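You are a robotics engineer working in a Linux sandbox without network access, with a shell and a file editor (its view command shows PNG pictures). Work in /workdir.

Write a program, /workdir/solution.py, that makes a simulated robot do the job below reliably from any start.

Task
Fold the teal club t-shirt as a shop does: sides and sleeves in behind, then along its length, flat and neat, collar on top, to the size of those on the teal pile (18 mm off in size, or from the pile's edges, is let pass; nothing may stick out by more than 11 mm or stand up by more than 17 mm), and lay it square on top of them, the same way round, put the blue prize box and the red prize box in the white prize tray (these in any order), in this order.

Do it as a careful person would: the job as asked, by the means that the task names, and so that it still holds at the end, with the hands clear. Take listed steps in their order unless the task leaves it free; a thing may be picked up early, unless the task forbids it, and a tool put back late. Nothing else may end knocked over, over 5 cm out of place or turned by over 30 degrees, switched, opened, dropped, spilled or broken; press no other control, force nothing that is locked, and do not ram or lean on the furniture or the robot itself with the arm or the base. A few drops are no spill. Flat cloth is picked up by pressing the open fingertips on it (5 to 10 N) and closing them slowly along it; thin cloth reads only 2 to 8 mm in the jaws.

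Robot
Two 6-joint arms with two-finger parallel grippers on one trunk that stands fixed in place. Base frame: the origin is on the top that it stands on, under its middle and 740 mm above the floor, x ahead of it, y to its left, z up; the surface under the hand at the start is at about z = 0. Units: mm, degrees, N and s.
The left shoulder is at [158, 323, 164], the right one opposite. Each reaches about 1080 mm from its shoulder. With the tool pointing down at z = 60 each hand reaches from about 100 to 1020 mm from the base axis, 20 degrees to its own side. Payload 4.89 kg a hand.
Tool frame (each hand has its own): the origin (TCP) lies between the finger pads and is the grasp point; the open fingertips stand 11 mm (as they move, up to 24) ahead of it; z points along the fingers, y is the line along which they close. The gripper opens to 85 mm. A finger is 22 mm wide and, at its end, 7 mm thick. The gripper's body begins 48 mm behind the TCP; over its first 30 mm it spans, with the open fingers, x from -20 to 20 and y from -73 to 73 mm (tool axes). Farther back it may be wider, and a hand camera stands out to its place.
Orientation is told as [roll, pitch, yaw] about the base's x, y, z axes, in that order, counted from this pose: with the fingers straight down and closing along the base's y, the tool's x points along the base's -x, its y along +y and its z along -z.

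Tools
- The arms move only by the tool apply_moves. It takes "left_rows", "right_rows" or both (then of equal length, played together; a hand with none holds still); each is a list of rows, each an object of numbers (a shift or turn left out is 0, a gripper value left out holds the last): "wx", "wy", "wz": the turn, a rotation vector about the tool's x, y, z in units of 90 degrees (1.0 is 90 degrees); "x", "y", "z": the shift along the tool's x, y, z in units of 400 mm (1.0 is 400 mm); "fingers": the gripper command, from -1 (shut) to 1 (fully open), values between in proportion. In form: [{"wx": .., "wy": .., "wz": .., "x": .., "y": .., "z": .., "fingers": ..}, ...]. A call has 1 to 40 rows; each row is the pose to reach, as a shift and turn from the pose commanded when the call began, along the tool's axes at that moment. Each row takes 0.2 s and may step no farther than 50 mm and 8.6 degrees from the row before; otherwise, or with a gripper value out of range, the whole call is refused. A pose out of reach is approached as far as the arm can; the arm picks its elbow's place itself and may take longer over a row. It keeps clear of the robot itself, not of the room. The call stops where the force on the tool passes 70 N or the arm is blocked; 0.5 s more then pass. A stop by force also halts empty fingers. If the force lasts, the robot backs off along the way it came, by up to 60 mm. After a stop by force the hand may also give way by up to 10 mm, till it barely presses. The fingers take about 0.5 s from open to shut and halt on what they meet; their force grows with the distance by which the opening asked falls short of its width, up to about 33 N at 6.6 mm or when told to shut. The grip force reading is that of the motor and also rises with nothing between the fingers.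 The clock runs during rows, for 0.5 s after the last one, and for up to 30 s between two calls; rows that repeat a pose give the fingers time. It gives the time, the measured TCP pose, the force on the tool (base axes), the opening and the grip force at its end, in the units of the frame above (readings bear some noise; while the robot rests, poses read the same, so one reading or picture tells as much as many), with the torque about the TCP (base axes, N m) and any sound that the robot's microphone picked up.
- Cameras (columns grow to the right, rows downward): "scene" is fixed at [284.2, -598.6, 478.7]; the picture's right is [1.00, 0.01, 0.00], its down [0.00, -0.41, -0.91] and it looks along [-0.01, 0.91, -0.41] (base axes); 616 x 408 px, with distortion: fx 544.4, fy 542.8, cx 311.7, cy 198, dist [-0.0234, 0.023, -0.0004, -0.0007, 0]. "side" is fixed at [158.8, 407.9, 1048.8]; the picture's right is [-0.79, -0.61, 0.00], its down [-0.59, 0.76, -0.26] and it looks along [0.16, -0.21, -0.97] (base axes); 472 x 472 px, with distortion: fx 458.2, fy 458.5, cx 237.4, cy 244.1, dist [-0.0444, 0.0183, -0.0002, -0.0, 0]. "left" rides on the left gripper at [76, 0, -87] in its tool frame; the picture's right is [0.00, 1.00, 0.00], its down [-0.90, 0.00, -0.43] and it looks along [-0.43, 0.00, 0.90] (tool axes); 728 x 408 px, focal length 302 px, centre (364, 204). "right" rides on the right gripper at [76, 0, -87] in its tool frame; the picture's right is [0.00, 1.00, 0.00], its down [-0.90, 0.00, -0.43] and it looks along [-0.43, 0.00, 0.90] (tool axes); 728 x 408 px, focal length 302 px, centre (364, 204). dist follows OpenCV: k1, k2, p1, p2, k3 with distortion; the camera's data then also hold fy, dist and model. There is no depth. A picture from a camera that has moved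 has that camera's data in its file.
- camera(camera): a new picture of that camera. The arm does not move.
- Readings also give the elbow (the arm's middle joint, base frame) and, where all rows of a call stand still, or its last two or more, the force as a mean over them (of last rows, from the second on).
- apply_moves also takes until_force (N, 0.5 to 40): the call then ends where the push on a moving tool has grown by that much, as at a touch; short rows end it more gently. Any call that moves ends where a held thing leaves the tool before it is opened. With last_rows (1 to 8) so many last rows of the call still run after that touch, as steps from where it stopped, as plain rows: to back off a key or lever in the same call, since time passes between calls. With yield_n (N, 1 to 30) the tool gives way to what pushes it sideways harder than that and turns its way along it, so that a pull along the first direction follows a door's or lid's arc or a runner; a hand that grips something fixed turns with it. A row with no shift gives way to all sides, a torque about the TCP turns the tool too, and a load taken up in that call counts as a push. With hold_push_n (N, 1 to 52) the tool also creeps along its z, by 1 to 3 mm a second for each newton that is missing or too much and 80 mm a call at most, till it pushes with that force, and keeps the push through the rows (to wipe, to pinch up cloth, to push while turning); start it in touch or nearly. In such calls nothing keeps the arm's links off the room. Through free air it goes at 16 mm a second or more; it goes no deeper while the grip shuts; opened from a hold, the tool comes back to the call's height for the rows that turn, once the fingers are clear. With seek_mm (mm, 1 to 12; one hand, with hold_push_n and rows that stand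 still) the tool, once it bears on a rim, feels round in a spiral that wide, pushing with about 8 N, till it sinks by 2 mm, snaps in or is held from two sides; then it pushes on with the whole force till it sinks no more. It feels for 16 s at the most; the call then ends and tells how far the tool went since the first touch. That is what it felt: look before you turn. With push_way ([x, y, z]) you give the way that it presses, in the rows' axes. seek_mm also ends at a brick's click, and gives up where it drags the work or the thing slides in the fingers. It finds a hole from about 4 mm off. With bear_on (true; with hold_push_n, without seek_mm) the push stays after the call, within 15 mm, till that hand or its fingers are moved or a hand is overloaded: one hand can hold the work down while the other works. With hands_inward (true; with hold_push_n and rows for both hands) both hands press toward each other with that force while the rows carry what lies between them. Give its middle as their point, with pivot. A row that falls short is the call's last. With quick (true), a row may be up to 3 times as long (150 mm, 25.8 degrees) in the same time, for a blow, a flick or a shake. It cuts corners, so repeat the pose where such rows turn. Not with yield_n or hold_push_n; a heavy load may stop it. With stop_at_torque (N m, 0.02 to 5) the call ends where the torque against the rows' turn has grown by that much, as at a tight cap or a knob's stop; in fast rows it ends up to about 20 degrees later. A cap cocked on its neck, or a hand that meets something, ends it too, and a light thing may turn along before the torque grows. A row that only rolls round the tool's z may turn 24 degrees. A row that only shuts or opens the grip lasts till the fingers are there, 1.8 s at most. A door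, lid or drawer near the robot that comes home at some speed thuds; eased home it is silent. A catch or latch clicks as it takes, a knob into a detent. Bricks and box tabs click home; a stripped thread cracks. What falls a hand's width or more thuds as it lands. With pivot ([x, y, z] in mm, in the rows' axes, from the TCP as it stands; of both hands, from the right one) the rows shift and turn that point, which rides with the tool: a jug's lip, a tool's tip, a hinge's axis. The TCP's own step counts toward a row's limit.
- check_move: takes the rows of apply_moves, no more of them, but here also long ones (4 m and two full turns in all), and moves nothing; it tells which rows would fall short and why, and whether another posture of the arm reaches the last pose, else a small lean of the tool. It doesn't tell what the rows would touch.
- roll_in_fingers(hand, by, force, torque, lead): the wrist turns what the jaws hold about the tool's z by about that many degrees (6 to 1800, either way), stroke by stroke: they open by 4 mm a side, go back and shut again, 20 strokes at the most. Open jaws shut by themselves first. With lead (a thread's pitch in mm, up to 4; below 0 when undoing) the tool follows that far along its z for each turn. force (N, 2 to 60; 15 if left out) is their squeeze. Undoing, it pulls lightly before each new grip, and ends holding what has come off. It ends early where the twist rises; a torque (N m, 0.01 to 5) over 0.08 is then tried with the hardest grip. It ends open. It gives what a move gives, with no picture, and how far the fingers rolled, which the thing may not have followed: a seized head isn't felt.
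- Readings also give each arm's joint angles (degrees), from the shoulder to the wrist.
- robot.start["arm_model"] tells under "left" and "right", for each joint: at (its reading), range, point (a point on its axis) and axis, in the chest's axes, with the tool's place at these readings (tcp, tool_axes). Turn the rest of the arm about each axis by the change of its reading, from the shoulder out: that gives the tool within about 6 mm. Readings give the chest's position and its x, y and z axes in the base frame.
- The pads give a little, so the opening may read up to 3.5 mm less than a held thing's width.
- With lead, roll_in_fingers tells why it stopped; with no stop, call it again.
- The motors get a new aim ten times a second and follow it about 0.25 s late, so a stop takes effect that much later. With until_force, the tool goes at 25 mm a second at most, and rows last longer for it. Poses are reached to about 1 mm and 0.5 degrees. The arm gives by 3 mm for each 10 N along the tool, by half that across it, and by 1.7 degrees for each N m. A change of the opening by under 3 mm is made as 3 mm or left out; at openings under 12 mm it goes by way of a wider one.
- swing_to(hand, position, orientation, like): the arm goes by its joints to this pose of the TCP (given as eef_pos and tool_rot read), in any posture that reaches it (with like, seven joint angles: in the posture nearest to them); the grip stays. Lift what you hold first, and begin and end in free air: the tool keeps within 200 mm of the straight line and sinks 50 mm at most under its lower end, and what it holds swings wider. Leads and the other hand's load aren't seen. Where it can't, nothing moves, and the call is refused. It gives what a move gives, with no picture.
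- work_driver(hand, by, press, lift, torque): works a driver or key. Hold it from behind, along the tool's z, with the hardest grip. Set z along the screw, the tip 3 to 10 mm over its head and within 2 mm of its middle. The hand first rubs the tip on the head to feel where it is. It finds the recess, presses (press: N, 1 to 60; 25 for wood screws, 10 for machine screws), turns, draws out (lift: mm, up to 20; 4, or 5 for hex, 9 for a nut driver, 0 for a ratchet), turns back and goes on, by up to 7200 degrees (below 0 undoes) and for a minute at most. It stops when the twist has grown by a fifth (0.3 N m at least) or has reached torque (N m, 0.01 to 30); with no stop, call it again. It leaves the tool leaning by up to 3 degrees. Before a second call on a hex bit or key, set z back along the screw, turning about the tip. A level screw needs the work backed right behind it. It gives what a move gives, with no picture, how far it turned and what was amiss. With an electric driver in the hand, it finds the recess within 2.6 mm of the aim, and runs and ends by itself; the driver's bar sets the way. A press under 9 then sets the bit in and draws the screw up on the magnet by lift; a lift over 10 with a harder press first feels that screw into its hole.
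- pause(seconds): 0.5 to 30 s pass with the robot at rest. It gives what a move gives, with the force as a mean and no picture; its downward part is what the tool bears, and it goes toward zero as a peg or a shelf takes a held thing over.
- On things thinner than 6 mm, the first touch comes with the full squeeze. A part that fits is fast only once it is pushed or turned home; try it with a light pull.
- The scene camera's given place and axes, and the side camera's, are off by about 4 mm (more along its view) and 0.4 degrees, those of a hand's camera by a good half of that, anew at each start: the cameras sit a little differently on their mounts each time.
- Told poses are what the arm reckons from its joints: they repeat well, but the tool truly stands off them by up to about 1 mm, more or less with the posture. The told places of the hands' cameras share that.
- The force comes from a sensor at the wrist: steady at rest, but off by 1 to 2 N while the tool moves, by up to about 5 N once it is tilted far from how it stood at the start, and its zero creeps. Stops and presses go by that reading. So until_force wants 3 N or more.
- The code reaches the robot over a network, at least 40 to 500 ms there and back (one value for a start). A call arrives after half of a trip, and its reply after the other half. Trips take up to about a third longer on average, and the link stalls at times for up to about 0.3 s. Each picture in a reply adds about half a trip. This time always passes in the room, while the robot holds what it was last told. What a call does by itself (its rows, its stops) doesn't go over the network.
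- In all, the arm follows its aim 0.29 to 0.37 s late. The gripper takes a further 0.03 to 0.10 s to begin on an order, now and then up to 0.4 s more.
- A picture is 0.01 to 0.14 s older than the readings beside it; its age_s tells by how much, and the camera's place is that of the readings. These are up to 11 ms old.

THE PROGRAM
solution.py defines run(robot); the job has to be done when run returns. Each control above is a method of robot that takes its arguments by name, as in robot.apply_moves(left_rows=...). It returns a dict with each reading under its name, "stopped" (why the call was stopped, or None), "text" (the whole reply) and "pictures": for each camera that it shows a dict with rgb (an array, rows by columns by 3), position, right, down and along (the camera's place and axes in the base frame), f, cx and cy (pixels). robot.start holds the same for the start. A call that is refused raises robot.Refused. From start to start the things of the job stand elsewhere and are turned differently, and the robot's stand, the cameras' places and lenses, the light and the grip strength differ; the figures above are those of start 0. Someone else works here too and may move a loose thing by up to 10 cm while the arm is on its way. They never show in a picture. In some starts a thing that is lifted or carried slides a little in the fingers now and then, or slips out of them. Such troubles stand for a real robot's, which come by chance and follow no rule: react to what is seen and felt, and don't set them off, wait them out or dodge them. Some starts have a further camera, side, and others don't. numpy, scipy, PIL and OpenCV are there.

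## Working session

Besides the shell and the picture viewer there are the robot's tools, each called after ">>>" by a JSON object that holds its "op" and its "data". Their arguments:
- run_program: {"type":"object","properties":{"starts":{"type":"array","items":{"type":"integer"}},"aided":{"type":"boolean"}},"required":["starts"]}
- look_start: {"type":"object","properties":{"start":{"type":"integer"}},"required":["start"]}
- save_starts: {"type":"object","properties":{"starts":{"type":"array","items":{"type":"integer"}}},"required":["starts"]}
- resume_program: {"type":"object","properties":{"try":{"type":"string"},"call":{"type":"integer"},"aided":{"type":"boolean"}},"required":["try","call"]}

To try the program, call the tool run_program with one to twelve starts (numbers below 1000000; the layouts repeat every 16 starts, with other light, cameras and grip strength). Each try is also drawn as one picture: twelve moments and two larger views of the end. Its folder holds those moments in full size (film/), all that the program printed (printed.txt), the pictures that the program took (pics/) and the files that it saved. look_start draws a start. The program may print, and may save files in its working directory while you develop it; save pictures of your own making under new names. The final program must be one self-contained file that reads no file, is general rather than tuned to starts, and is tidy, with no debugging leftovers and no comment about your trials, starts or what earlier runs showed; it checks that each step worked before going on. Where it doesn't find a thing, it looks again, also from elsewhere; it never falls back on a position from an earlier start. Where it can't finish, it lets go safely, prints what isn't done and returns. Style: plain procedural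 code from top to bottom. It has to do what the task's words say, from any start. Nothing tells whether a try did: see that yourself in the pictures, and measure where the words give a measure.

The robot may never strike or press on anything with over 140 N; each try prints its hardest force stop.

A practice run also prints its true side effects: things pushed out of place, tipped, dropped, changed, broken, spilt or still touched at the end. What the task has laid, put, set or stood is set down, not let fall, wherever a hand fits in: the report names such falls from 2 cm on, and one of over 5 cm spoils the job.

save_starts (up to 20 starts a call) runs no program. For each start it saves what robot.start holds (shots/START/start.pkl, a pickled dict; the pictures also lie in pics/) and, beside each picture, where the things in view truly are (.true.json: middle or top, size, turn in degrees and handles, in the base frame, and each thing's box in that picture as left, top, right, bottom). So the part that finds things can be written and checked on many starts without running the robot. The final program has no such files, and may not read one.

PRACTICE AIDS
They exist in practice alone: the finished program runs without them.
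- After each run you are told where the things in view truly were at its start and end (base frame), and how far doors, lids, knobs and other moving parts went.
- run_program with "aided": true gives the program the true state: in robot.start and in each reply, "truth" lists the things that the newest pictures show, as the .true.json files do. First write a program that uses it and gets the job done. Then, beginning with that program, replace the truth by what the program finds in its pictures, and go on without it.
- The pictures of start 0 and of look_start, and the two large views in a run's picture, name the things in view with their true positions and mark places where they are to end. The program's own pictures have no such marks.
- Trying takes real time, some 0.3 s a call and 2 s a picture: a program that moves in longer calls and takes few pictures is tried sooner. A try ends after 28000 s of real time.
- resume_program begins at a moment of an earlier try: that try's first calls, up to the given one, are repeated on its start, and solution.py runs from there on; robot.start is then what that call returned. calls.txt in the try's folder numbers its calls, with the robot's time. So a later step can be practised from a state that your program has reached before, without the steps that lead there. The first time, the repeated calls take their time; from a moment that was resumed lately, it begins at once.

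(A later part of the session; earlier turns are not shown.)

```bash
cd /workdir/dev; cat act2.py; cat act3.py; cat e10.py; cat e9.py
```

```text
def rot2(deg): u=unit(deg); return np.array([u,perp(u)]).T
def local(p,f): return (p-f[:2])@rot2(f[2])
def world(f,a,b): return f[:2]+rot2(f[2])@np.array([a,b],float)
def track(p,f,keep):
    T=S['shape']; k=keep(T[:,0],T[:,1]); N=normals(T)[k][::3]; T=T[k][::3]; tree=cKDTree(p); f=f.copy()
    for reach in (40,20,10,6,4):
        W=f[:2]+T@rot2(f[2]).T; d,i=tree.query(W); m=d<reach
        f=least_squares(lambda g:((local(p[i[m]],g)-T[m])*N[m]).sum(1),f,loss='soft_l1').x
    return f
def profile(p,f):
    L=local(p,f); out=[]
    for a in (15,60,120,180,240,300,360,420,450):
        k=abs(L[:,0]-a)<3
        if k.any(): out.append('%d:%.0f/%.0f'%(a,L[k,1].max(),L[k,1].min()))
    return ' '.join(out)+' a %.0f..%.0f'%(L[:,0].min(),L[:,0].max())
def reachable(h,ways): return 'every row is in reach' in check(h,ways)
def nip(h,q,w=22,force=7,n=5):
    a=q.copy(); a[2]+=50
    move(h,[a,q],w)
    q=pose(h); down=axes(q).T@[0,0,-1.0]
    r=send(h,[(q,w)]*n+[(q,0)]*2,hold_push_n=force,push_way=[float(x) for x in down])
    return r[h+'_width']
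def let_go(h,w,*shifts):
    q=pose(h); send(h,[(q,w)]*2); ways=[]
    for s in shifts:
        a=q.copy(); a[:3]+=s; ways.append(a)
    a=ways[-1].copy(); a[2]+=60
    move(h,ways+[a],w,step=25)
def hem_op(p,f,s,b_end,wipe,z_end=32):
    u=unit(f[2]); v=perp(u); c,e1,e2=hem_corner(p,u,s); n=perp(e1)*np.sign(perp(e1)@e2)
    yaw=wrap(angle(e1),0 if s>0 else 180)
    if s<0: move('left',at((340,570),200,yaw),22)
    for a,t in ((14,0),(14,15),(14,25),(14,32),(25,32),(35,32),(45,32),(60,32)):
        q=at(c+e1*a+n*9,31+t/15,yaw,t,f[2]+180); e=at(world(f,a,s*b_end),z_end+t/15,wrap(f[2],yaw),t,f[2]+180)
        up=q.copy(); up[2]+=50; m=q.copy(); m[2]-=7
        if reachable('left',[up,m]+arc(q,e,50,4)): break
    log('hem',s,c,a,t,nip('left',q))
    move('left',arc(pose('left'),e,50,10),step=30)
    snap('left','hold%d'%S['n'])
    let_go('left',24,np.r_[-s*v*wipe[0],wipe[1]])
def sleeve_op(p,f,s,al=0.5,ex=0,z_end=28):
    u=unit(f[2]); Y=f[2]; c,e1,e2=cuff(p,u,s); n=perp(e1)*np.sign(perp(e1)@e2)
    g=c+e1*117*(1-al)+n*9; yaw=wrap(angle(e1),Y)
    q=np.array([281,219])+al*np.array([101,59])-9*np.array([-0.5,0.866])
    log('cuff',c,yaw,nip('left',at(g,31,yaw)))
    move('left',arc(pose('left'),at(world(f,q[0],s*(215-q[1]-ex)),z_end,Y-s*30,50,Y+s*90),95),step=30)
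    let_go('left',24,-25*axes(pose('left'))[:,2])
def look(name,f,keep):
    p=overview(name); f=track(p,f,keep); log('frame',f.round(1),profile(p,f)); S['shape']=local(p,f); return p,f
def runno(): return int(re.search(r'(\d+)_start', os.getcwd()).group(1))
def watch(): move('right',[at((470,50),250,-90,30,90),at((450,300),170,-90,80,90)],85)
def filmed(ways,every,**kw):
    for i in range(0,len(ways),every):
        move('left',ways[i:i+every],**kw); snap('right','w%03d'%S['n'])
HALF=105
def tipped(xy,z,yaw,tilt=0,toward=0):
    q=at(xy,z,yaw,tilt,toward); q[:3]-=24*axes(q)[:,2]; return q
def safe(ways):
    out=[]
    for q in ways:
        q=q.copy(); d=q[:2]-[60,420]; q[:2]-=6*d/np.linalg.norm(d); out.append(q)
    return reachable('left',out)
def nip2(q,w=29,force=8):
    for w in (w,w+7):
        got=nip('left',q,w,force); log('nip',w,got,S['r']['left_gripper_force'])
        if 3.0<got<12: return True
        a=pose('left'); send('left',[(a,w)]*2); a[2]+=15; move('left',a)
    return False
def hem_op(p,f,s,wipe,allow=17,z_end=9,lean=0):
    u=unit(f[2]); v=perp(u); c,e1,e2=hem_corner(p,u,s); n=perp(e1)*np.sign(perp(e1)@e2)
    yaw=wrap(angle(e1),0 if s>0 else 180)
    if s<0: move('left',at((340,570),200,yaw),29)
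    for a,t in ((14,0),(12,15),(10,25),(10,32),(20,32),(30,32),(40,32),(55,32)):
        lift=11*np.sin(np.radians(t))
        q=tipped(c+e1*a+n*20,7+lift,yaw,t,f[2]+180); e=tipped(world(f,a,s*(2*HALF-145.5+allow)),z_end+lift,wrap(f[2],yaw),t,f[2]+180)
        up=q.copy(); up[2]+=50; m=q.copy(); m[2]-=7
        if safe([up,m]+arc(q,e,40,4)): break
    log('hem',s,c,a,t,nip2(q))
    move('left',arc(pose('left'),e,42,10),step=30)
    snap('left','hold%d'%S['n'])
    let_go('left',20,np.r_[-s*v*wipe[0],wipe[1]])
def sleeve_op(p,f,s,al=0.5,allow=17,z_end=12,hgt=95,tilt=50):
    u=unit(f[2]); Y=f[2]; c,e1,e2=cuff(p,u,s); n=perp(e1)*np.sign(perp(e1)@e2)
    g=c+e1*117*(1-al)+n*20; yaw=wrap(angle(e1),Y)
    q=np.array([281,219])+al*np.array([101,59])-34.5*np.array([-0.5,0.866])
    log('cuff',c,yaw,nip2(at(g,31,yaw)))
    e=pitched(at((0,0),0,Y-s*30),tilt,Y+s*(90-30)); e[:3]=np.r_[world(f,q[0],s*(2*HALF-q[1]+allow)),z_end]-24*axes(e)[:,2]
    move('left',arc(pose('left'),e,hgt),step=30)
    snap('left','hold%d'%S['n'])
    let_go('left',20,-30*axes(pose('left'))[:,2])
def half_op(p,f,path,film=False):
    L=local(p,f); mid=lambda a:(lambda k:(L[k,1].max()+L[k,1].min())/2)(abs(L[:,0]-a)<3)
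    a0=np.median(L[(abs(L[:,1]-mid(20))<15)&(L[:,0]<60),0]); Y=f[2]; b0,b1=mid(20),mid(430)
    move('left',at((330,640),200,Y+90),29)
    for t in (0,8,16,24):
        q=tipped(world(f,a0+20,b0),7+11*np.sin(np.radians(t)),Y+90,t,Y-90); up=q.copy(); up[2]+=50; m=q.copy(); m[2]-=7
        if safe([up,m]): break
    log('half',t,nip2(q)); ways=[]
    for a,z,pt in path:
        e=pitched(at((0,0),0,Y+90,t*max(0,1-a/200),Y-90),pt,Y+180); e[:3]=np.r_[world(f,a,b0+(b1-b0)*a/450),z]-24*axes(e)[:,2]; ways.append(e)
    if film: filmed(ways,1,step=35)
    else: move('left',ways,step=35)
    let_go('left',20,np.r_[unit(Y)*25,10]); move('left',at(world(f,300,0),250,Y+90))
def run(robot):
    init(robot); k={0:0,7:1,5:2,12:3}[startno()%16]
    c=np.array(truth(r=robot.start)['centre'][:2])
    move('left',at((330,750),300,0),85)
    if k<2:
        move('right',at((420,0),450,-130,90,50),85,rest=2); snap('right','wall1')
        move('right',at((500,150),400,-100,100,80),85,rest=2); snap('right','wall2')
    watch()
    p=survey(c); o,u=frame(p); f=np.r_[o,angle(u)]; S['shape']=local(p,f); log('frame',f)
    wipe=[(30,4),(25,10),(35,8),(15,15)][k]; kw=[{},dict(tilt=60),dict(hgt=65),dict(al=0.65)][k]
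    hem_op(p,f,1,wipe); p,f=look('l1',f,lambda a,b:b<60)
    sleeve_op(p,f,1,**kw); p,f=look('l2',f,lambda a,b:b<60)
    hem_op(p,f,-1,wipe); p,f=look('l3',f,lambda a,b:b>-50)
    sleeve_op(p,f,-1,z_end=16,**kw); p,f=look('l4',f,lambda a,b:b>-50); log('BASE',S['n'],f.tolist(),S['cal']['left'].tolist())
    path=[[(40,30,0),(70,45,15),(110,50,30),(160,50,40),(220,55,40),(290,65,40),(380,65,20),(465,30,0)],
          [(40,30,0),(70,45,15),(110,50,30),(160,55,40),(220,75,40),(300,115,30),(400,90,15),(465,30,0)],
          [(40,35,0),(70,60,15),(110,75,30),(160,90,40),(220,105,40),(300,120,30),(400,90,15),(465,30,0)],
          [(45,22,15),(75,30,35),(110,35,50),(160,40,55),(220,60,50),(290,90,40),(380,85,20),(465,30,0)]][k]
    half_op(p,f,path,True)
    log(profile(overview('l5'),f))
def run(robot):
    init(robot); k={0:0,7:1,5:2,12:3}[startno()%16]
    c=np.array(truth(r=robot.start)['centre'][:2])
    move('left',at((330,750),400,0),85)
    move('right',at((150,190),330,0,25,180),85,rest=2); snap('right','pile')
    pile=max((o for o in S['truth'] if o['name'].startswith('folded')),key=lambda o:o['centre'][2]); log(pile)
    move('right',at((450,-250),300,0))
    p=survey(c); o,u=frame(p); f=np.r_[o,angle(u)]; S['shape']=local(p,f); log('frame',f)
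    b_end,wipe=[(50,(0,20)),(55,(20,12)),(55,(25,6)),(60,(30,3))][k]
    hem_op(p,f,1,b_end,wipe); p,f=look('l1',f,lambda a,b:b<60)
    sleeve_op(p,f,1); p,f=look('l2',f,lambda a,b:b<60)
    hem_op(p,f,-1,b_end,wipe); p,f=look('l3',f,lambda a,b:b>-50)
    sleeve_op(p,f,-1,z_end=32); p,f=look('l4',f,lambda a,b:b>-50)
    snap('scene','s4')
    L=local(p,f); mid=lambda a:(lambda k:(L[k,1].max()+L[k,1].min())/2)(abs(L[:,0]-a)<3)
    a0=np.median(L[(abs(L[:,1]-mid(20))<15)&(L[:,0]<60),0]); Y=f[2]
    move('left',at((330,640),200,Y+90),22)
    for t in (0,10,20):
        q=at(world(f,a0+9,mid(20)),31,Y+90,t,-90); up=q.copy(); up[2]+=50
        if reachable('left',[up,q]): break
    log('half',t,nip('left',q))
    e=at(world(f,485,mid(440)),42,Y+90,10,Y+180)
    move('left',arc(pose('left'),e,[170,130,200,150][k],18),step=45)
    snap('left','hold%d'%S['n']); snap('scene','s5')
    let_go('left',24,np.r_[unit(Y)*12,12])
    p=overview('l5')
    log(profile(p,f)); snap('scene','s6')
    L=local(p,f); a0=np.median(L[(abs(L[:,1]-mid(300))<15)&(L[:,0]<350),0])
    w,ins,t=[(40,8,0),(40,12,10),(50,12,10),(40,6,25)][k]
    move('left',at(world(f,a0,0),200,Y+90),w)
    tip=world(f,a0+ins,mid(300))
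    q=at(tip-unit(Y)*23*np.sin(np.radians(t)),23*np.cos(np.radians(t))+(w/2+7)*np.sin(np.radians(t))+(12 if t==0 else 6),Y+90,t,Y)
    log('pick',nip('left',q,w,n=6)); snap('left','pick')
    g=pose('left'); up=at(g[:2]+unit(Y)*110,330,Y+90)
    move('left',[at(g[:2]+unit(Y)*15,130,Y+90),up],step=35,rest=1); snap('scene','s7')
    PY=pile['yaw']+90; pf=np.r_[pile['centre'][:2],PY]
    move('left',[at((470,400),340,0),at(world(pf,200,0),325,PY-90)],step=40,turn=7,rest=2); snap('scene','s8'); snap('right','r8')
    P=lambda a,z,t:at(world(pf,a,0),z,PY-90,t,PY)
    move('left',[P(140,300,0),P(90,270,5),P(20,205,20),P(-50,140,40),P(-100,95,55),P(-128,74,60)],step=25,turn=5,rest=1); snap('scene','s9'); snap('left','lay')
    let_go('left',36,np.r_[-unit(PY)*35,8])
    move('left',[at((100,170),300,-90,10,90),at((330,200),340,-90),at((430,400),340,0),at((330,750),400,0)])
    move('right',at((150,190),330,0,25,180),85,rest=2); pic=snap('right','end'); log(truth())
    cv2.imwrite('l6_top.png',topview(pic,-200,460,-120,520,z=55)[:,:,::-1]); snap('scene','s10')
```

View /workdir/start0/pics/000_scene.png

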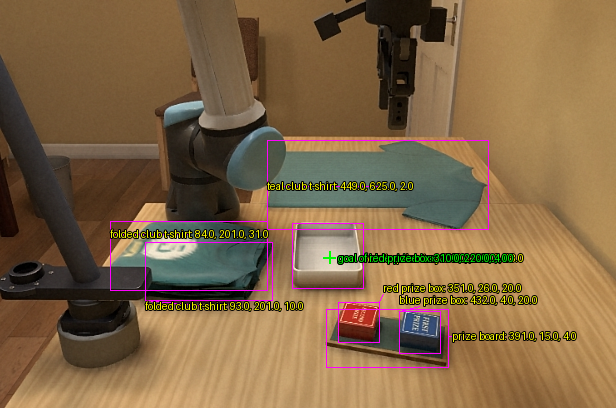

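View /workdir/start0/pics/000_side.png

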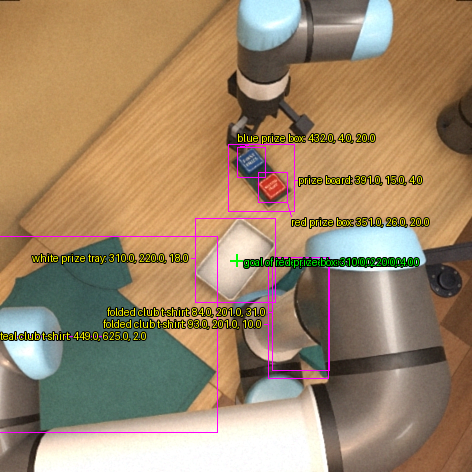

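```bash
cd /workdir/dev; cat tile.py tops.py film.py; ls ../runs/016_start12; cat ../runs/016_start12/printed.txt | tail -30; cat ../runs/016_start12/log.txt | cut -c1-260
```

```text
#!/usr/bin/env python3
import sys, cv2, numpy as np, glob, os
# tile.py run cols scale names...   (run may be a glob such as 003_start1)
runs=sorted(glob.glob('/workdir/runs/%s'%sys.argv[1]) or glob.glob('/workdir/runs/%s*'%sys.argv[1]), key=lambda s:(s.split('_start')[0], int(''.join(c for c in s.split('_start')[1].split('_')[0] if c.isdigit()))))
cols=int(sys.argv[2]); sc=float(sys.argv[3])
ims=[]
for run in runs:
  for n in sys.argv[4:]:
    for f in sorted(glob.glob(f'{run}/{n}.png')):
        im=cv2.imread(f); im=cv2.resize(im,None,fx=sc,fy=sc,interpolation=cv2.INTER_AREA if sc<1 else cv2.INTER_CUBIC)
        if os.environ.get('G'): im=(255*(im/255.)**float(os.environ['G'])).astype('u1')
        cv2.putText(im,run.split('_start')[1]+' '+os.path.basename(f)[:-4],(4,16),0,0.55,(0,255,255),1); ims.append(im)
H=max(i.shape[0] for i in ims); W=max(i.shape[1] for i in ims)
ims=[cv2.copyMakeBorder(i,0,H-i.shape[0],0,W-i.shape[1],cv2.BORDER_CONSTANT) for i in ims]
while len(ims)%cols: ims.append(ims[0]*0)
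cv2.imwrite('/workdir/v/t.png',np.vstack([np.hstack(ims[k:k+cols]) for k in range(0,len(ims),cols)]))
#!/usr/bin/env python3
import sys,cv2,numpy as np,glob
# tops.py runglob scale names... : contrast-stretched top views, one column per start
rows=[]; ds=sorted(glob.glob('/workdir/runs/%s*'%sys.argv[1]),key=lambda s:(s.split('_start')[0],int(s.split('start')[1]))); sc=float(sys.argv[2])
for n in sys.argv[3:]:
    ims=[]
    for d in ds:
        im=cv2.imread(f'{d}/{n}_top.png')
        if im is None: im=np.full((660,640,3),100,'u1')
        im=im[50:650,110:500]; g=im[...,1].astype('f4'); t=im[...,1]>im[...,2]; m=np.median(g[t]) if t.any() else 100
        g=np.clip((g/m-1)*300+140,0,255).astype('u1'); g=cv2.resize(g,None,fx=sc,fy=sc,interpolation=cv2.INTER_CUBIC if sc>1 else cv2.INTER_AREA)
        cv2.putText(g,d.split('/')[-1]+' '+n,(4,16),0,0.5,0,1); ims.append(g)
    rows.append(np.hstack(ims))
cv2.imwrite('/workdir/v/t.png',np.vstack(rows))
#!/usr/bin/env python3
import sys,cv2,numpy as np,glob
# film.py runs... : watch frames + last top view, one block per run
blocks=[]; cols=int(__import__('os').environ.get('C',6))
for r in sys.argv[1:]:
    d=glob.glob('/workdir/runs/%s*'%r)[0]; ims=[]
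    for f in sorted(glob.glob(d+'/w[0-9]*.png')):
        im=cv2.imread(f)[0:290,160:570]; ims.append(cv2.resize(im,(340,240),interpolation=cv2.INTER_AREA))
    for f in sorted(glob.glob(d+'/l[5-9]*_top.png')):
        im=cv2.imread(f); im=cv2.rotate(im,cv2.ROTATE_90_CLOCKWISE)[170:470,235:660]; ims.append(cv2.resize(im,(340,240),interpolation=cv2.INTER_AREA))
    ims=[(255*(i/255.)**0.7).astype('u1') for i in ims]
    cv2.putText(ims[0],r,(4,16),0,0.55,(0,0,255),2)
    while len(ims)%cols: ims.append(ims[0]*0)
    blocks+=[np.hstack(ims[k:k+cols]) for k in range(0,len(ims),cols)]
cv2.imwrite('/workdir/v/t.png',np.vstack(blocks))
A.pkl
A.png
B.pkl
B.png
calls.txt
film
film.png
hold10.pkl
hold10.png
hold18.pkl
hold18.png
hold32.pkl
hold32.png
hold41.pkl
hold41.png
l1.pkl
l1.png
l1_top.png
l2.pkl
l2.png
l2_top.png
l3.pkl
l3.png
l3_top.png
l4.pkl
l4.png
l4_top.png
l5.pkl
l5.png
l5_top.png
log.txt
pics
printed.txt
solution.py
w051.pkl
w051.png
w053.pkl
w053.png
w055.pkl
w055.png
w057.pkl
w057.png
w059.pkl
w059.png
w061.pkl
w061.png
w063.pkl
w063.png
w065.pkl
w065.png
[1] t=1.8 real=2 l q=[329.8, 749.8, 300.5, -0.0, 0.2, -0.2] F=[-0.1, 0.1, 0.1] w=85.2 g=0.1 
[2] t=6.5 real=5 r q=[450.2, 299.4, 170.0, -90.3, 0.1, 79.6] F=[-1.9, -3.2, 2.4] w=85.2 g=0.1 
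[3] t=11.7 real=10 l q=[449.7, 664.3, 520.0, 159.9, 13.8, -5.1] F=[-1.2, -0.5, 0.1] w=85.2 g=0.0 
[5] t=17.3 real=16 l q=[410.3, 663.6, 489.1, 0.2, -11.8, 0.1] F=[0.5, 0.4, 0.5] w=85.2 g=0.0 
cal [ 1.21326474  0.16032035 -0.18848231 -0.1018555   0.08408427  0.00167081
 -0.02383608] 0.4394538249208373
frame [ 1.69500000e+02  6.67973117e+02 -5.34052840e-01]
[8] t=21.7 real=22 l q=[185.8, 828.6, 30.5, -1.2, 0.2, -0.2] F=[-0.9, -0.4, 0.5] w=28.8 g=0.0 
[9] t=24.1 real=42 l q=[186.0, 829.2, 26.3, -1.2, 0.1, -0.0] F=[-1.7, -1.3, 8.1] w=3.6 g=27.9 
nip 29 3.6 27.9
hem 1 [171.         849.26070835] 14 0 True
[10] t=27.0 real=94 l q=[183.8, 748.5, 31.0, -0.7, -0.2, 0.0] F=[-0.1, 0.2, 2.6] w=3.6 g=27.4 
[12] t=28.9 real=121 l q=[183.9, 748.1, 30.5, -0.7, -0.2, -0.1] F=[0.2, -1.1, 2.6] w=20.4 g=0.1 
[13] t=30.5 real=131 l q=[183.8, 733.5, 106.0, -0.7, -0.2, 0.0] F=[-0.6, 0.3, 0.2] w=20.4 g=0.1 
[14] t=33.8 real=135 l q=[408.8, 664.5, 490.2, 0.0, -11.8, -0.1] F=[-0.1, 0.5, 0.0] w=85.2 g=0.0 
l1 {'name': 'teal club t-shirt', 'centre': [421.0, 665.0, 3.0], 'corners': [[157.0, 502.0, 2.0], [540.0, 393.0, 2.0], [532.0, 929.0, 2.0], [170.0, 785.0, 3.0]], 'top_z': 24.0, 'own_corners': [[157.0, 502.0, 2.0], [170.0, 762.0, 15.0], [532.0, 929.0, 2.0], [540
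frame [164.3 685.5  -2.5] 15:103/-181 60:107/-181 120:115/-182 180:127/-182 240:143/-182 300:225/-235 360:258/-273 420:188/-211 450:145/-173 a -2..498
[16] t=37.7 real=141 l q=[508.4, 899.6, 31.1, 39.0, 0.0, 0.0] F=[-0.4, 0.0, 0.7] w=29.1 g=0.0 
[17] t=44.8 real=228 l q=[508.7, 900.0, 26.4, 39.1, 0.2, 0.3] F=[-0.6, 1.8, 8.2] w=4.4 g=9.5 
nip 29 4.4 9.5
cuff [528.51882544 939.54921213] 38.88596068616852 True
[18] t=49.3 real=330 l q=[516.9, 652.6, 25.1, -32.6, 26.8, 41.9] F=[-2.2, -0.1, -0.7] w=3.6 g=6.5 
[20] t=51.1 real=350 l q=[517.0, 652.6, 26.2, -32.6, 26.7, 42.2] F=[-1.7, -0.3, 1.8] w=20.0 g=0.0 
[21] t=53.0 real=366 l q=[504.8, 633.5, 102.7, -32.4, 26.7, 41.7] F=[-2.0, -0.6, -1.4] w=19.6 g=0.1 
[22] t=56.0 real=374 l q=[409.9, 663.9, 490.4, -0.3, -11.9, 0.2] F=[0.7, -0.1, 0.5] w=85.2 g=0.1 
l2 {'name': 'teal club t-shirt', 'centre': [421.0, 646.0, 4.0], 'corners': [[157.0, 502.0, 2.0], [542.0, 396.0, 2.0], [628.0, 781.0, 8.0], [170.0, 786.0, 3.0]], 'top_z': 20.0, 'own_corners': [[157.0, 502.0, 2.0], [179.0, 721.0, 16.0], [542.0, 634.0, 15.0], [54
frame [162.8 684.5  -2. ] 15:105/-180 60:109/-181 120:110/-181 180:112/-182 240:110/-183 300:109/-236 360:110/-272 420:111/-214 450:112/-171 a -0..495
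[24] t=61.4 real=381 l q=[345.8, 578.7, 227.1, 161.8, -1.2, -0.2] F=[0.3, 0.3, 0.5] w=28.8 g=0.1 
[25] t=62.6 real=383 l q=[340.8, 570.4, 199.7, 177.7, 0.0, 0.1] F=[-0.1, 0.1, -0.1] w=28.8 g=0.0 
[30] t=65.9 real=388 l q=[179.1, 524.0, 32.9, 177.7, -31.9, 1.2] F=[0.8, 0.3, 0.6] w=28.8 g=0.1 
[31] t=73.0 real=458 l q=[180.3, 524.2, 27.9, 177.7, -31.9, 1.6] F=[2.8, 0.0, 8.2] w=3.2 g=11.7 
nip 29 3.2 11.7
hem -1 [156.51156915 504.50189444] 10 32 True
[32] t=75.8 real=483 l q=[181.5, 601.7, 33.7, 177.9, -32.0, 0.8] F=[0.7, -0.2, 1.5] w=3.2 g=11.7 
[34] t=77.7 real=499 l q=[181.6, 601.6, 33.9, 177.9, -32.0, 0.8] F=[0.7, 0.6, 1.1] w=20.0 g=0.1 
[35] t=79.3 real=513 l q=[181.7, 616.6, 107.8, 177.9, -31.9, 0.9] F=[0.9, 0.2, -0.3] w=20.0 g=0.1 
[36] t=84.2 real=519 l q=[390.2, 660.5, 454.8, 16.1, -14.1, 0.0] F=[0.7, 0.5, -0.2] w=84.8 g=0.0 
[37] t=86.0 real=521 l q=[410.1, 665.0, 489.9, 0.3, -11.9, 0.1] F=[0.0, -0.4, -0.1] w=84.8 g=0.0 
l3 {'name': 'teal club t-shirt', 'centre': [415.0, 648.0, 5.0], 'corners': [[159.0, 773.0, 3.0], [160.0, 567.0, 3.0], [514.0, 403.0, 2.0], [628.0, 778.0, 11.0]], 'top_z': 25.0, 'own_corners': [[159.0, 595.0, 21.0], [170.0, 709.0, 16.0], [538.0, 633.0, 16.0], [
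frame [155.8 672.4  -0. ] 15:105/-103 60:108/-108 120:111/-119 180:113/-135 240:112/-154 300:111/-236 360:110/-267 420:109/-194 450:107/-150 a -2..498
[39] t=89.7 real=529 l q=[487.4, 435.9, 32.4, -40.3, 0.1, -0.2] F=[-0.6, -0.3, 0.3] w=28.8 g=0.1 
[40] t=93.0 real=562 l q=[488.1, 435.6, 26.4, -40.3, 0.4, -0.3] F=[-0.3, -0.4, 7.8] w=3.6 g=27.6 
nip 29 3.6 27.6
cuff [506.06438601 395.84305691] -40.27241635679652 True
[41] t=97.5 real=659 l q=[509.5, 688.4, 28.6, 30.0, 24.8, -43.2] F=[-2.2, -0.5, 0.2] w=3.2 g=27.6 
[43] t=99.3 real=684 l q=[509.5, 688.4, 29.0, 29.9, 24.8, -43.2] F=[-2.0, -1.8, 2.3] w=20.4 g=0.0 
[44] t=101.1 real=697 l q=[498.6, 708.2, 107.5, 30.0, 24.8, -43.1] F=[-1.9, -1.7, -0.4] w=20.4 g=0.0 
[45] t=104.2 real=702 l q=[411.3, 665.0, 490.3, 0.2, -12.0, -0.0] F=[0.0, 0.3, -0.4] w=84.8 g=0.0 
l4 {'name': 'teal club t-shirt', 'centre': [415.0, 669.0, 6.0], 'corners': [[159.0, 773.0, 3.0], [160.0, 567.0, 3.0], [618.0, 556.0, 3.0], [627.0, 773.0, 10.0]], 'top_z': 36.0, 'own_corners': [[170.0, 627.0, 22.0], [170.0, 709.0, 16.0], [533.0, 630.0, 8.0], [5
frame [ 1.543e+02  6.739e+02 -5.000e-01] 15:103/-105 60:108/-109 120:110/-112 180:114/-112 240:113/-112 300:112/-109 360:110/-112 420:107/-114 450:105/-117 a 2..496
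BASE 46 [154.29265189920906, 673.8854640723363, -0.4902333218095212] [1.2132647404703178, 0.16032035128852204, -0.18848230806204183, -0.10185549650885115, 0.08408426762959101, 0.0016708126960655986, -0.023836075479131393]
[47] t=107.7 real=706 l q=[329.4, 639.8, 199.9, 89.5, -0.1, -0.1] F=[-0.1, 0.0, 0.4] w=29.1 g=0.1 
[49] t=110.3 real=710 l q=[177.7, 672.1, 31.2, 89.3, -0.1, -0.2] F=[-0.1, -0.2, 0.1] w=29.1 g=0.2 
[50] t=117.3 real=763 l q=[177.9, 672.9, 26.6, 89.4, -0.2, 0.2] F=[-1.1, 0.0, 8.3] w=3.2 g=8.6 
nip 29 3.2 8.6
half 0 True
[51] t=118.6 real=781 l q=[205.3, 671.8, 42.9, 89.6, -14.9, 0.1] F=[0.3, 0.1, -0.2] w=2.8 g=7.2 
[53] t=120.4 real=813 l q=[243.4, 670.9, 49.5, 89.1, -35.1, 0.6] F=[0.9, 0.8, -0.1] w=2.4 g=7.2 
[55] t=122.1 real=828 l q=[282.7, 670.8, 50.4, 89.6, -49.9, 0.4] F=[0.9, 0.9, -0.6] w=2.4 g=7.3 
[57] t=123.9 real=841 l q=[333.5, 669.7, 54.1, 89.3, -54.8, 0.3] F=[1.6, 0.5, -0.1] w=2.4 g=6.7 
[59] t=125.6 real=853 l q=[392.7, 669.6, 75.3, 89.6, -50.3, 0.1] F=[1.3, 0.1, 0.2] w=2.4 g=6.9 
[61] t=127.4 real=866 l q=[459.0, 667.7, 108.8, 89.7, -39.9, 0.5] F=[0.8, 0.8, -0.6] w=2.4 g=6.7 
[63] t=129.3 real=881 l q=[542.5, 666.8, 107.8, 89.6, -20.1, 0.0] F=[-0.1, 0.7, -0.1] w=2.4 g=6.2 
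[65] t=131.1 real=900 l q=[619.8, 664.2, 54.3, 89.3, -0.1, -0.2] F=[-0.9, -0.2, 0.3] w=2.4 g=6.2 
[67] t=132.9 real=915 l q=[619.6, 664.1, 54.2, 89.3, 0.4, -0.0] F=[-0.7, -0.5, 0.3] w=20.4 g=0.1 
[68] t=134.8 real=926 l q=[645.2, 664.6, 123.9, 89.3, -0.2, -0.2] F=[-0.6, -0.5, -0.2] w=20.4 g=0.1 
[69] t=136.7 real=928 l q=[454.5, 671.2, 250.0, 89.3, -0.1, -0.2] F=[-0.4, -0.1, -0.4] w=20.4 g=0.1 
[70] t=140.1 real=932 l q=[410.2, 662.8, 490.0, 0.4, -12.0, 0.3] F=[0.4, 0.4, -0.4] w=85.2 g=0.0 
l5 {'name': 'teal club t-shirt', 'centre': [507.0, 668.0, 12.0], 'corners': [[409.0, 780.0, 9.0], [414.0, 559.0, 14.0], [617.0, 558.0, 4.0], [617.0, 777.0, 9.0]], 'top_z': 42.0, 'own_corners': [[539.0, 632.0, 15.0], [563.0, 662.0, 40.0], [530.0, 629.0, 6.0], [
300:110/-113 360:109/-113 420:108/-114 450:107/-115 a 252..489
```

```bash
cd /workdir/dev; python3 tops.py 016 0.8 l4 l5; cat ../runs/016_start12/log.txt | grep -E "^l[45]"; cat ../runs/016_start0/log.txt | grep -E "^l[45]"
```

```text
l4 {'name': 'teal club t-shirt', 'centre': [415.0, 669.0, 6.0], 'corners': [[159.0, 773.0, 3.0], [160.0, 567.0, 3.0], [618.0, 556.0, 3.0], [627.0, 773.0, 10.0]], 'top_z': 36.0, 'own_corners': [[170.0, 627.0, 22.0], [170.0, 709.0, 16.0], [533.0, 630.0, 8.0], [549.0, 692.0, 21.0]], 'lies_open': 0.58, 'neck': [634.0, 661.0, 2.0]}
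l5 {'name': 'teal club t-shirt', 'centre': [507.0, 668.0, 12.0], 'corners': [[409.0, 780.0, 9.0], [414.0, 559.0, 14.0], [617.0, 558.0, 4.0], [617.0, 777.0, 9.0]], 'top_z': 42.0, 'own_corners': [[539.0, 632.0, 15.0], [563.0, 662.0, 40.0], [530.0, 629.0, 6.0], [534.0, 711.0, 9.0]], 'lies_open': 0.28, 'neck': [629.0, 664.0, 2.0]}
l4 {'name': 'teal club t-shirt', 'centre': [430.0, 628.0, 8.0], 'corners': [[175.0, 708.0, 10.0], [179.0, 535.0, 3.0], [629.0, 517.0, 4.0], [641.0, 728.0, 7.0]], 'top_z': 38.0, 'own_corners': [[196.0, 605.0, 10.0], [200.0, 627.0, 17.0], [555.0, 598.0, 10.0], [571.0, 654.0, 15.0]], 'lies_open': 0.53, 'neck': [645.0, 622.0, 2.0]}
l5 {'name': 'teal club t-shirt', 'centre': [542.0, 628.0, 12.0], 'corners': [[439.0, 730.0, 13.0], [439.0, 530.0, 25.0], [685.0, 548.0, 12.0], [636.0, 732.0, 6.0]], 'top_z': 40.0, 'own_corners': [[686.0, 607.0, 9.0], [679.0, 640.0, 2.0], [556.0, 598.0, 9.0], [568.0, 655.0, 11.0]], 'lies_open': 0.28, 'neck': [644.0, 626.0, 2.0]}
```

View /workdir/v/t.png

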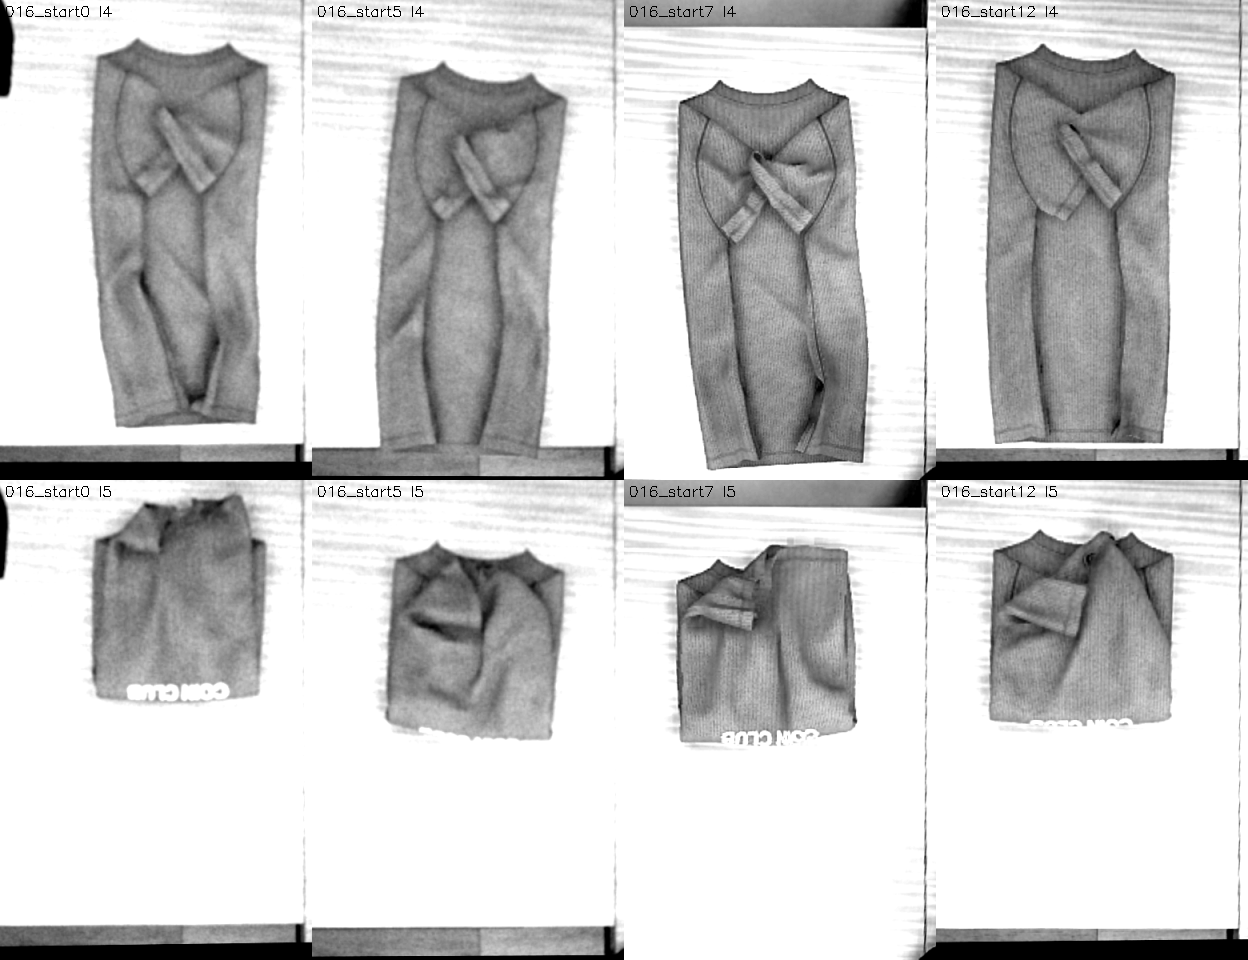

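```bash
cd /workdir/dev; C=5 python3 film.py 016_start0 016_start12
```

```text
(no output)
```

View /workdir/v/t.png

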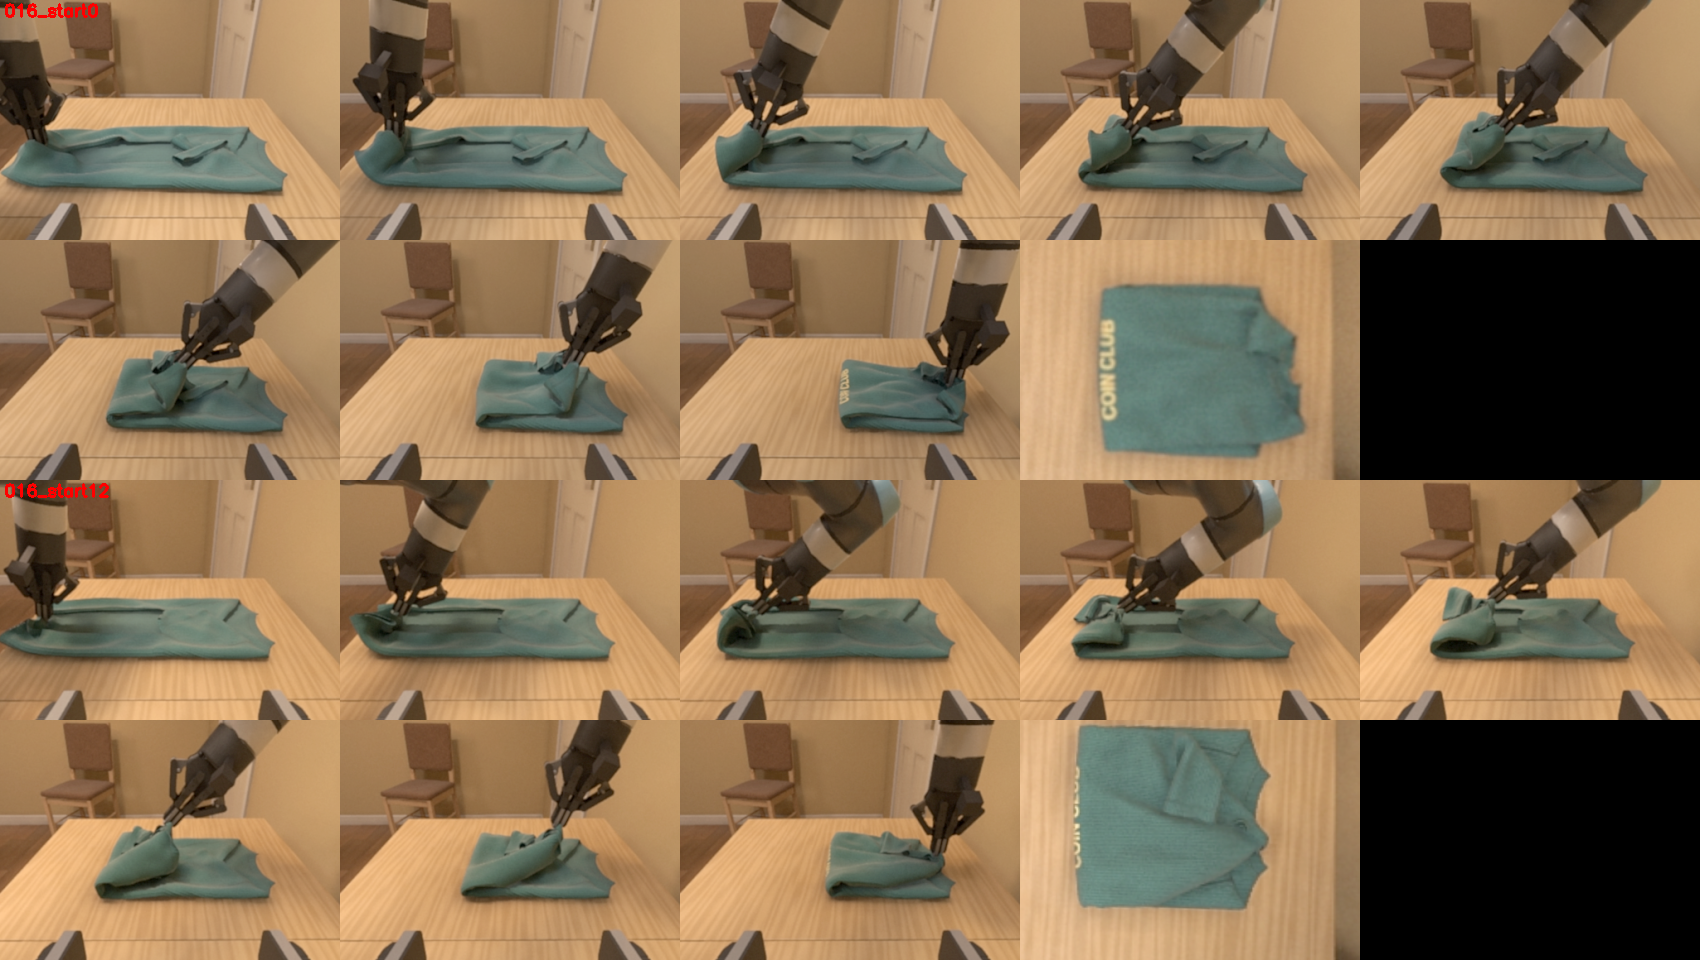

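```bash
cd /workdir/runs; for d in 011_start*; do echo == $d; grep -nE "pick|half|STOP|Error|Refus" $d/log.txt | cut -c1-200; tail -5 $d/printed.txt | cut -c1-250; tail -12 $d/log.txt | cut -c1-200; done
```

```text
== 011_start0
52:half 0 22.0
56:[56] t=108.9 real=629 l q=[466.3, 625.2, 455.5, 13.6, -15.0, -0.8] F=[0.3, -1.4, -0.5] w=84.8 g=0.0 STOP stopped in row 12 (left hand): the arm was blocked (hand on something outside); the comman t
62:pick 39.6
[60] t=113.7 real=636 l q=[193.7, 621.9, 35.5, 91.3, -0.3, 0.1] F=[0.1, 0.2, 0.4] w=39.6 g=0.1 hardest press of base, trunk or arm so far: 54 N | stops so far: 1
[61] t=114.6 real=637 l q=[193.7, 622.1, 34.5, 91.3, -0.3, -0.1] F=[0.1, -0.3, 0.0] w=39.6 g=0.0 left hand out of reach, approached as far as the arm can: row 1 (row 1: the arm would meet the robot's 
pick 39.6
[63] t=117.6 real=642 l q=[303.9, 624.8, 330.4, 91.4, 0.1, -0.1] F=[0.4, -0.1, -0.1] w=39.6 g=0.1 hardest press of base, trunk or arm so far: 54 N | stops so far: 1
[65] t=123.4 real=650 l q=[323.4, 236.2, 327.2, -73.0, -0.0, 0.4] F=[0.4, 0.5, -0.2] w=39.6 g=0.0 hardest press of base, trunk or arm so far: 54 N | stops so far: 1
[66] t=125.0 real=652 l q=[284.3, 189.9, 324.9, -92.9, 0.1, -0.5] F=[0.3, -0.2, 0.5] w=39.6 g=0.1 hardest press of base, trunk or arm so far: 54 N | stops so far: 1
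[69] t=130.1 real=661 l q=[-44.1, 209.1, 75.2, -93.2, 59.9, -2.9] F=[-1.9, 4.1, 4.2] w=39.6 g=0.0 hardest press of base, trunk or arm so far: 54 N | stops so far: 1
[72] t=131.4 real=664 l q=[-44.1, 209.1, 75.1, -93.2, 59.8, -2.9] F=[-2.1, 3.9, 4.3] w=35.6 g=0.1 hardest press of base, trunk or arm so far: 54 N | stops so far: 1
[73] t=133.1 real=666 l q=[-79.2, 211.7, 143.4, -93.2, 59.7, -2.9] F=[-2.2, 4.5, 3.7] w=35.6 g=0.1 hardest press of base, trunk or arm so far: 54 N | stops so far: 1
[74] t=140.3 real=675 l q=[329.9, 749.5, 399.3, -0.2, 0.3, -0.2] F=[0.1, 0.0, -0.3] w=35.6 g=0.1 hardest press of base, trunk or arm so far: 54 N | stops so far: 1
[75] t=143.4 real=679 r q=[154.4, 182.9, 329.4, -0.0, -24.5, -0.3] F=[0.6, 1.7, 0.8] w=85.2 g=0.0 right hand out of reach, approached as far as the arm can: row 12 (row 12: the arm would meet the othe
{'name': 'teal club t-shirt', 'centre': [435.0, 629.0, 7.0], 'corners': [[182.0, 736.0, 9.0], [183.0, 521.0, 13.0], [643.0, 528.0, 4.0], [639.0, 737.0, 9.0]], 'top_z': 37.0, 'own_corners': [[188.0, 58
== 011_start12
52:half 0 1.6
62:pick 4.8
[61] t=125.3 real=722 l q=[367.8, 670.4, 39.0, 89.6, 24.7, -0.1] F=[-1.4, -0.6, -0.1] w=40.0 g=0.1 
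[62] t=128.8 real=759 l q=[368.1, 670.8, 27.5, 89.7, 25.1, -0.5] F=[-0.4, -0.4, 6.4] w=4.8 g=27.9 
pick 4.8
[64] t=132.4 real=802 l q=[479.3, 668.9, 327.0, 89.8, -0.1, 0.1] F=[-0.7, -0.6, -1.3] w=4.4 g=27.7 
[66] t=138.4 real=863 l q=[310.9, 251.6, 327.0, -74.3, -0.4, 0.2] F=[-0.4, 0.1, -1.1] w=4.4 g=27.9 
[67] t=140.1 real=877 l q=[282.1, 225.2, 324.9, -87.9, 0.5, -0.2] F=[0.0, 0.0, -0.4] w=4.4 g=27.6 
[70] t=145.9 real=942 l q=[-46.3, 214.6, 74.8, -88.1, 59.7, 1.8] F=[-2.6, -1.3, -1.8] w=4.4 g=28.0 
[73] t=148.2 real=963 l q=[-46.2, 214.6, 74.9, -88.2, 59.7, 1.7] F=[-3.3, -1.5, -1.7] w=36.4 g=0.1 
[74] t=150.0 real=973 l q=[-82.0, 212.7, 142.9, -87.9, 59.7, 2.0] F=[-3.2, -1.8, -1.5] w=36.4 g=0.1 
[75] t=157.3 real=982 l q=[329.4, 749.9, 401.5, -0.1, 0.2, -0.1] F=[-0.3, 0.3, -0.6] w=36.4 g=0.1 
[76] t=160.6 real=986 r q=[153.9, 182.5, 329.3, 0.1, -24.4, -0.2] F=[-0.5, -0.1, 0.2] w=85.2 g=0.0 right hand out of reach, approached as far as the arm can: row 12 (row 12: the arm would meet the oth
{'name': 'teal club t-shirt', 'centre': [202.0, 273.0, 46.0], 'corners': [[-47.0, 216.0, 51.0], [109.0, 158.0, 42.0], [386.0, 319.0, 22.0], [308.0, 443.0, 10.0]], 'top_z': 92.0, 'own_corners': [[127.0
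== 011_start5
52:half 0 2.4
62:pick 7.2
[63] t=117.5 real=687 l q=[423.8, 654.6, 33.9, 84.4, 9.9, -1.2] F=[0.3, 0.0, 0.2] w=50.4 g=0.0 
[64] t=121.0 real=730 l q=[424.0, 655.7, 29.0, 84.5, 10.3, -0.9] F=[1.2, 1.2, 8.0] w=7.2 g=41.3 
pick 7.2
[66] t=124.0 real=776 l q=[534.1, 644.1, 325.9, 84.5, 0.1, 0.1] F=[-0.2, -0.4, -0.8] w=6.7 g=38.8 
[68] t=129.8 real=845 l q=[301.5, 211.3, 328.9, -82.9, -0.5, -0.2] F=[0.5, 0.2, -0.9] w=6.5 g=37.2 
[69] t=131.1 real=859 l q=[286.4, 195.5, 325.0, -89.9, 0.1, -0.1] F=[0.4, 0.2, -0.8] w=6.5 g=38.1 
[72] t=136.1 real=918 l q=[-41.2, 197.7, 73.4, -90.4, 59.8, -0.3] F=[2.5, 0.4, 0.2] w=6.0 g=36.3 
[75] t=137.6 real=937 l q=[-41.2, 197.7, 73.3, -90.3, 60.3, -0.3] F=[1.9, 0.5, -0.2] w=36.0 g=0.0 
[76] t=139.4 real=947 l q=[-76.0, 197.7, 141.8, -90.5, 59.7, -0.4] F=[1.6, 0.5, -0.6] w=36.0 g=0.0 
[77] t=147.4 real=973 l q=[327.5, 750.0, 400.4, 0.2, -0.1, 0.2] F=[0.0, -0.2, 0.0] w=36.0 g=0.1 
[78] t=150.6 real=978 r q=[154.3, 182.5, 330.1, -0.1, -24.3, -0.2] F=[0.4, -0.9, 0.2] w=85.2 g=0.0 right hand out of reach, approached as far as the arm can: row 12 (row 12: the arm would meet the oth
{'name': 'teal club t-shirt', 'centre': [59.0, 196.0, 61.0], 'corners': [[-24.0, 291.0, 54.0], [-30.0, 92.0, 51.0], [178.0, 138.0, 62.0], [193.0, 252.0, 59.0]], 'top_z': 98.0, 'own_corners': [[193.0, 
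== 011_start7
52:half 0 2.4
62:pick 7.2
[63] t=128.2 real=772 l q=[375.4, 665.5, 34.4, 86.9, 9.9, -0.5] F=[0.1, -0.3, 0.3] w=40.3 g=0.2 
[64] t=135.4 real=865 l q=[375.4, 665.6, 28.7, 86.7, 10.5, -0.5] F=[3.2, -0.6, 7.3] w=7.2 g=4.3 
pick 7.2
[66] t=138.9 real=901 l q=[487.3, 659.0, 327.0, 87.2, -0.4, 0.1] F=[0.4, -0.5, -1.1] w=4.3 g=20.2 
[68] t=145.1 real=956 l q=[250.7, 204.7, 327.5, -80.3, -0.2, -0.2] F=[0.4, 0.1, -0.6] w=3.6 g=20.1 
[69] t=146.6 real=967 l q=[231.2, 187.1, 324.3, -87.1, 0.2, 0.1] F=[0.7, -0.3, -0.7] w=3.6 g=19.6 
[72] t=152.4 real=1014 l q=[-95.7, 170.0, 74.7, -86.8, 59.5, 2.9] F=[3.7, -2.2, -2.1] w=3.6 g=19.7 
[75] t=154.8 real=1037 l q=[-95.8, 170.0, 74.6, -86.9, 60.0, 3.1] F=[2.7, -2.4, -1.5] w=35.5 g=0.0 
[76] t=156.7 real=1046 l q=[-130.9, 168.0, 143.1, -86.8, 59.4, 2.9] F=[2.8, -2.2, -1.8] w=35.5 g=0.1 
[77] t=164.9 real=1057 l q=[330.4, 749.3, 400.2, -0.0, -0.2, 0.1] F=[0.1, -0.3, -0.1] w=35.5 g=0.0 
[78] t=168.1 real=1063 r q=[153.5, 182.5, 330.1, 0.4, -24.4, -0.1] F=[0.8, 0.2, -1.0] w=85.2 g=0.1 right hand out of reach, approached as far as the arm can: row 12 (row 12: the arm would meet the oth
{'name': 'teal club t-shirt', 'centre': [155.0, 188.0, 45.0], 'corners': [[-94.0, 127.0, 55.0], [297.0, 90.0, 11.0], [285.0, 289.0, 34.0], [-85.0, 181.0, 62.0]], 'top_z': 85.0, 'own_corners': [[40.0, 
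```

```bash
cd /workdir/dev; G=0.8 python3 tile.py 011_start5 3 1.0 s6 pick s7 s8 r8 s9 lay end l6_top
```

```text
(no output)
```

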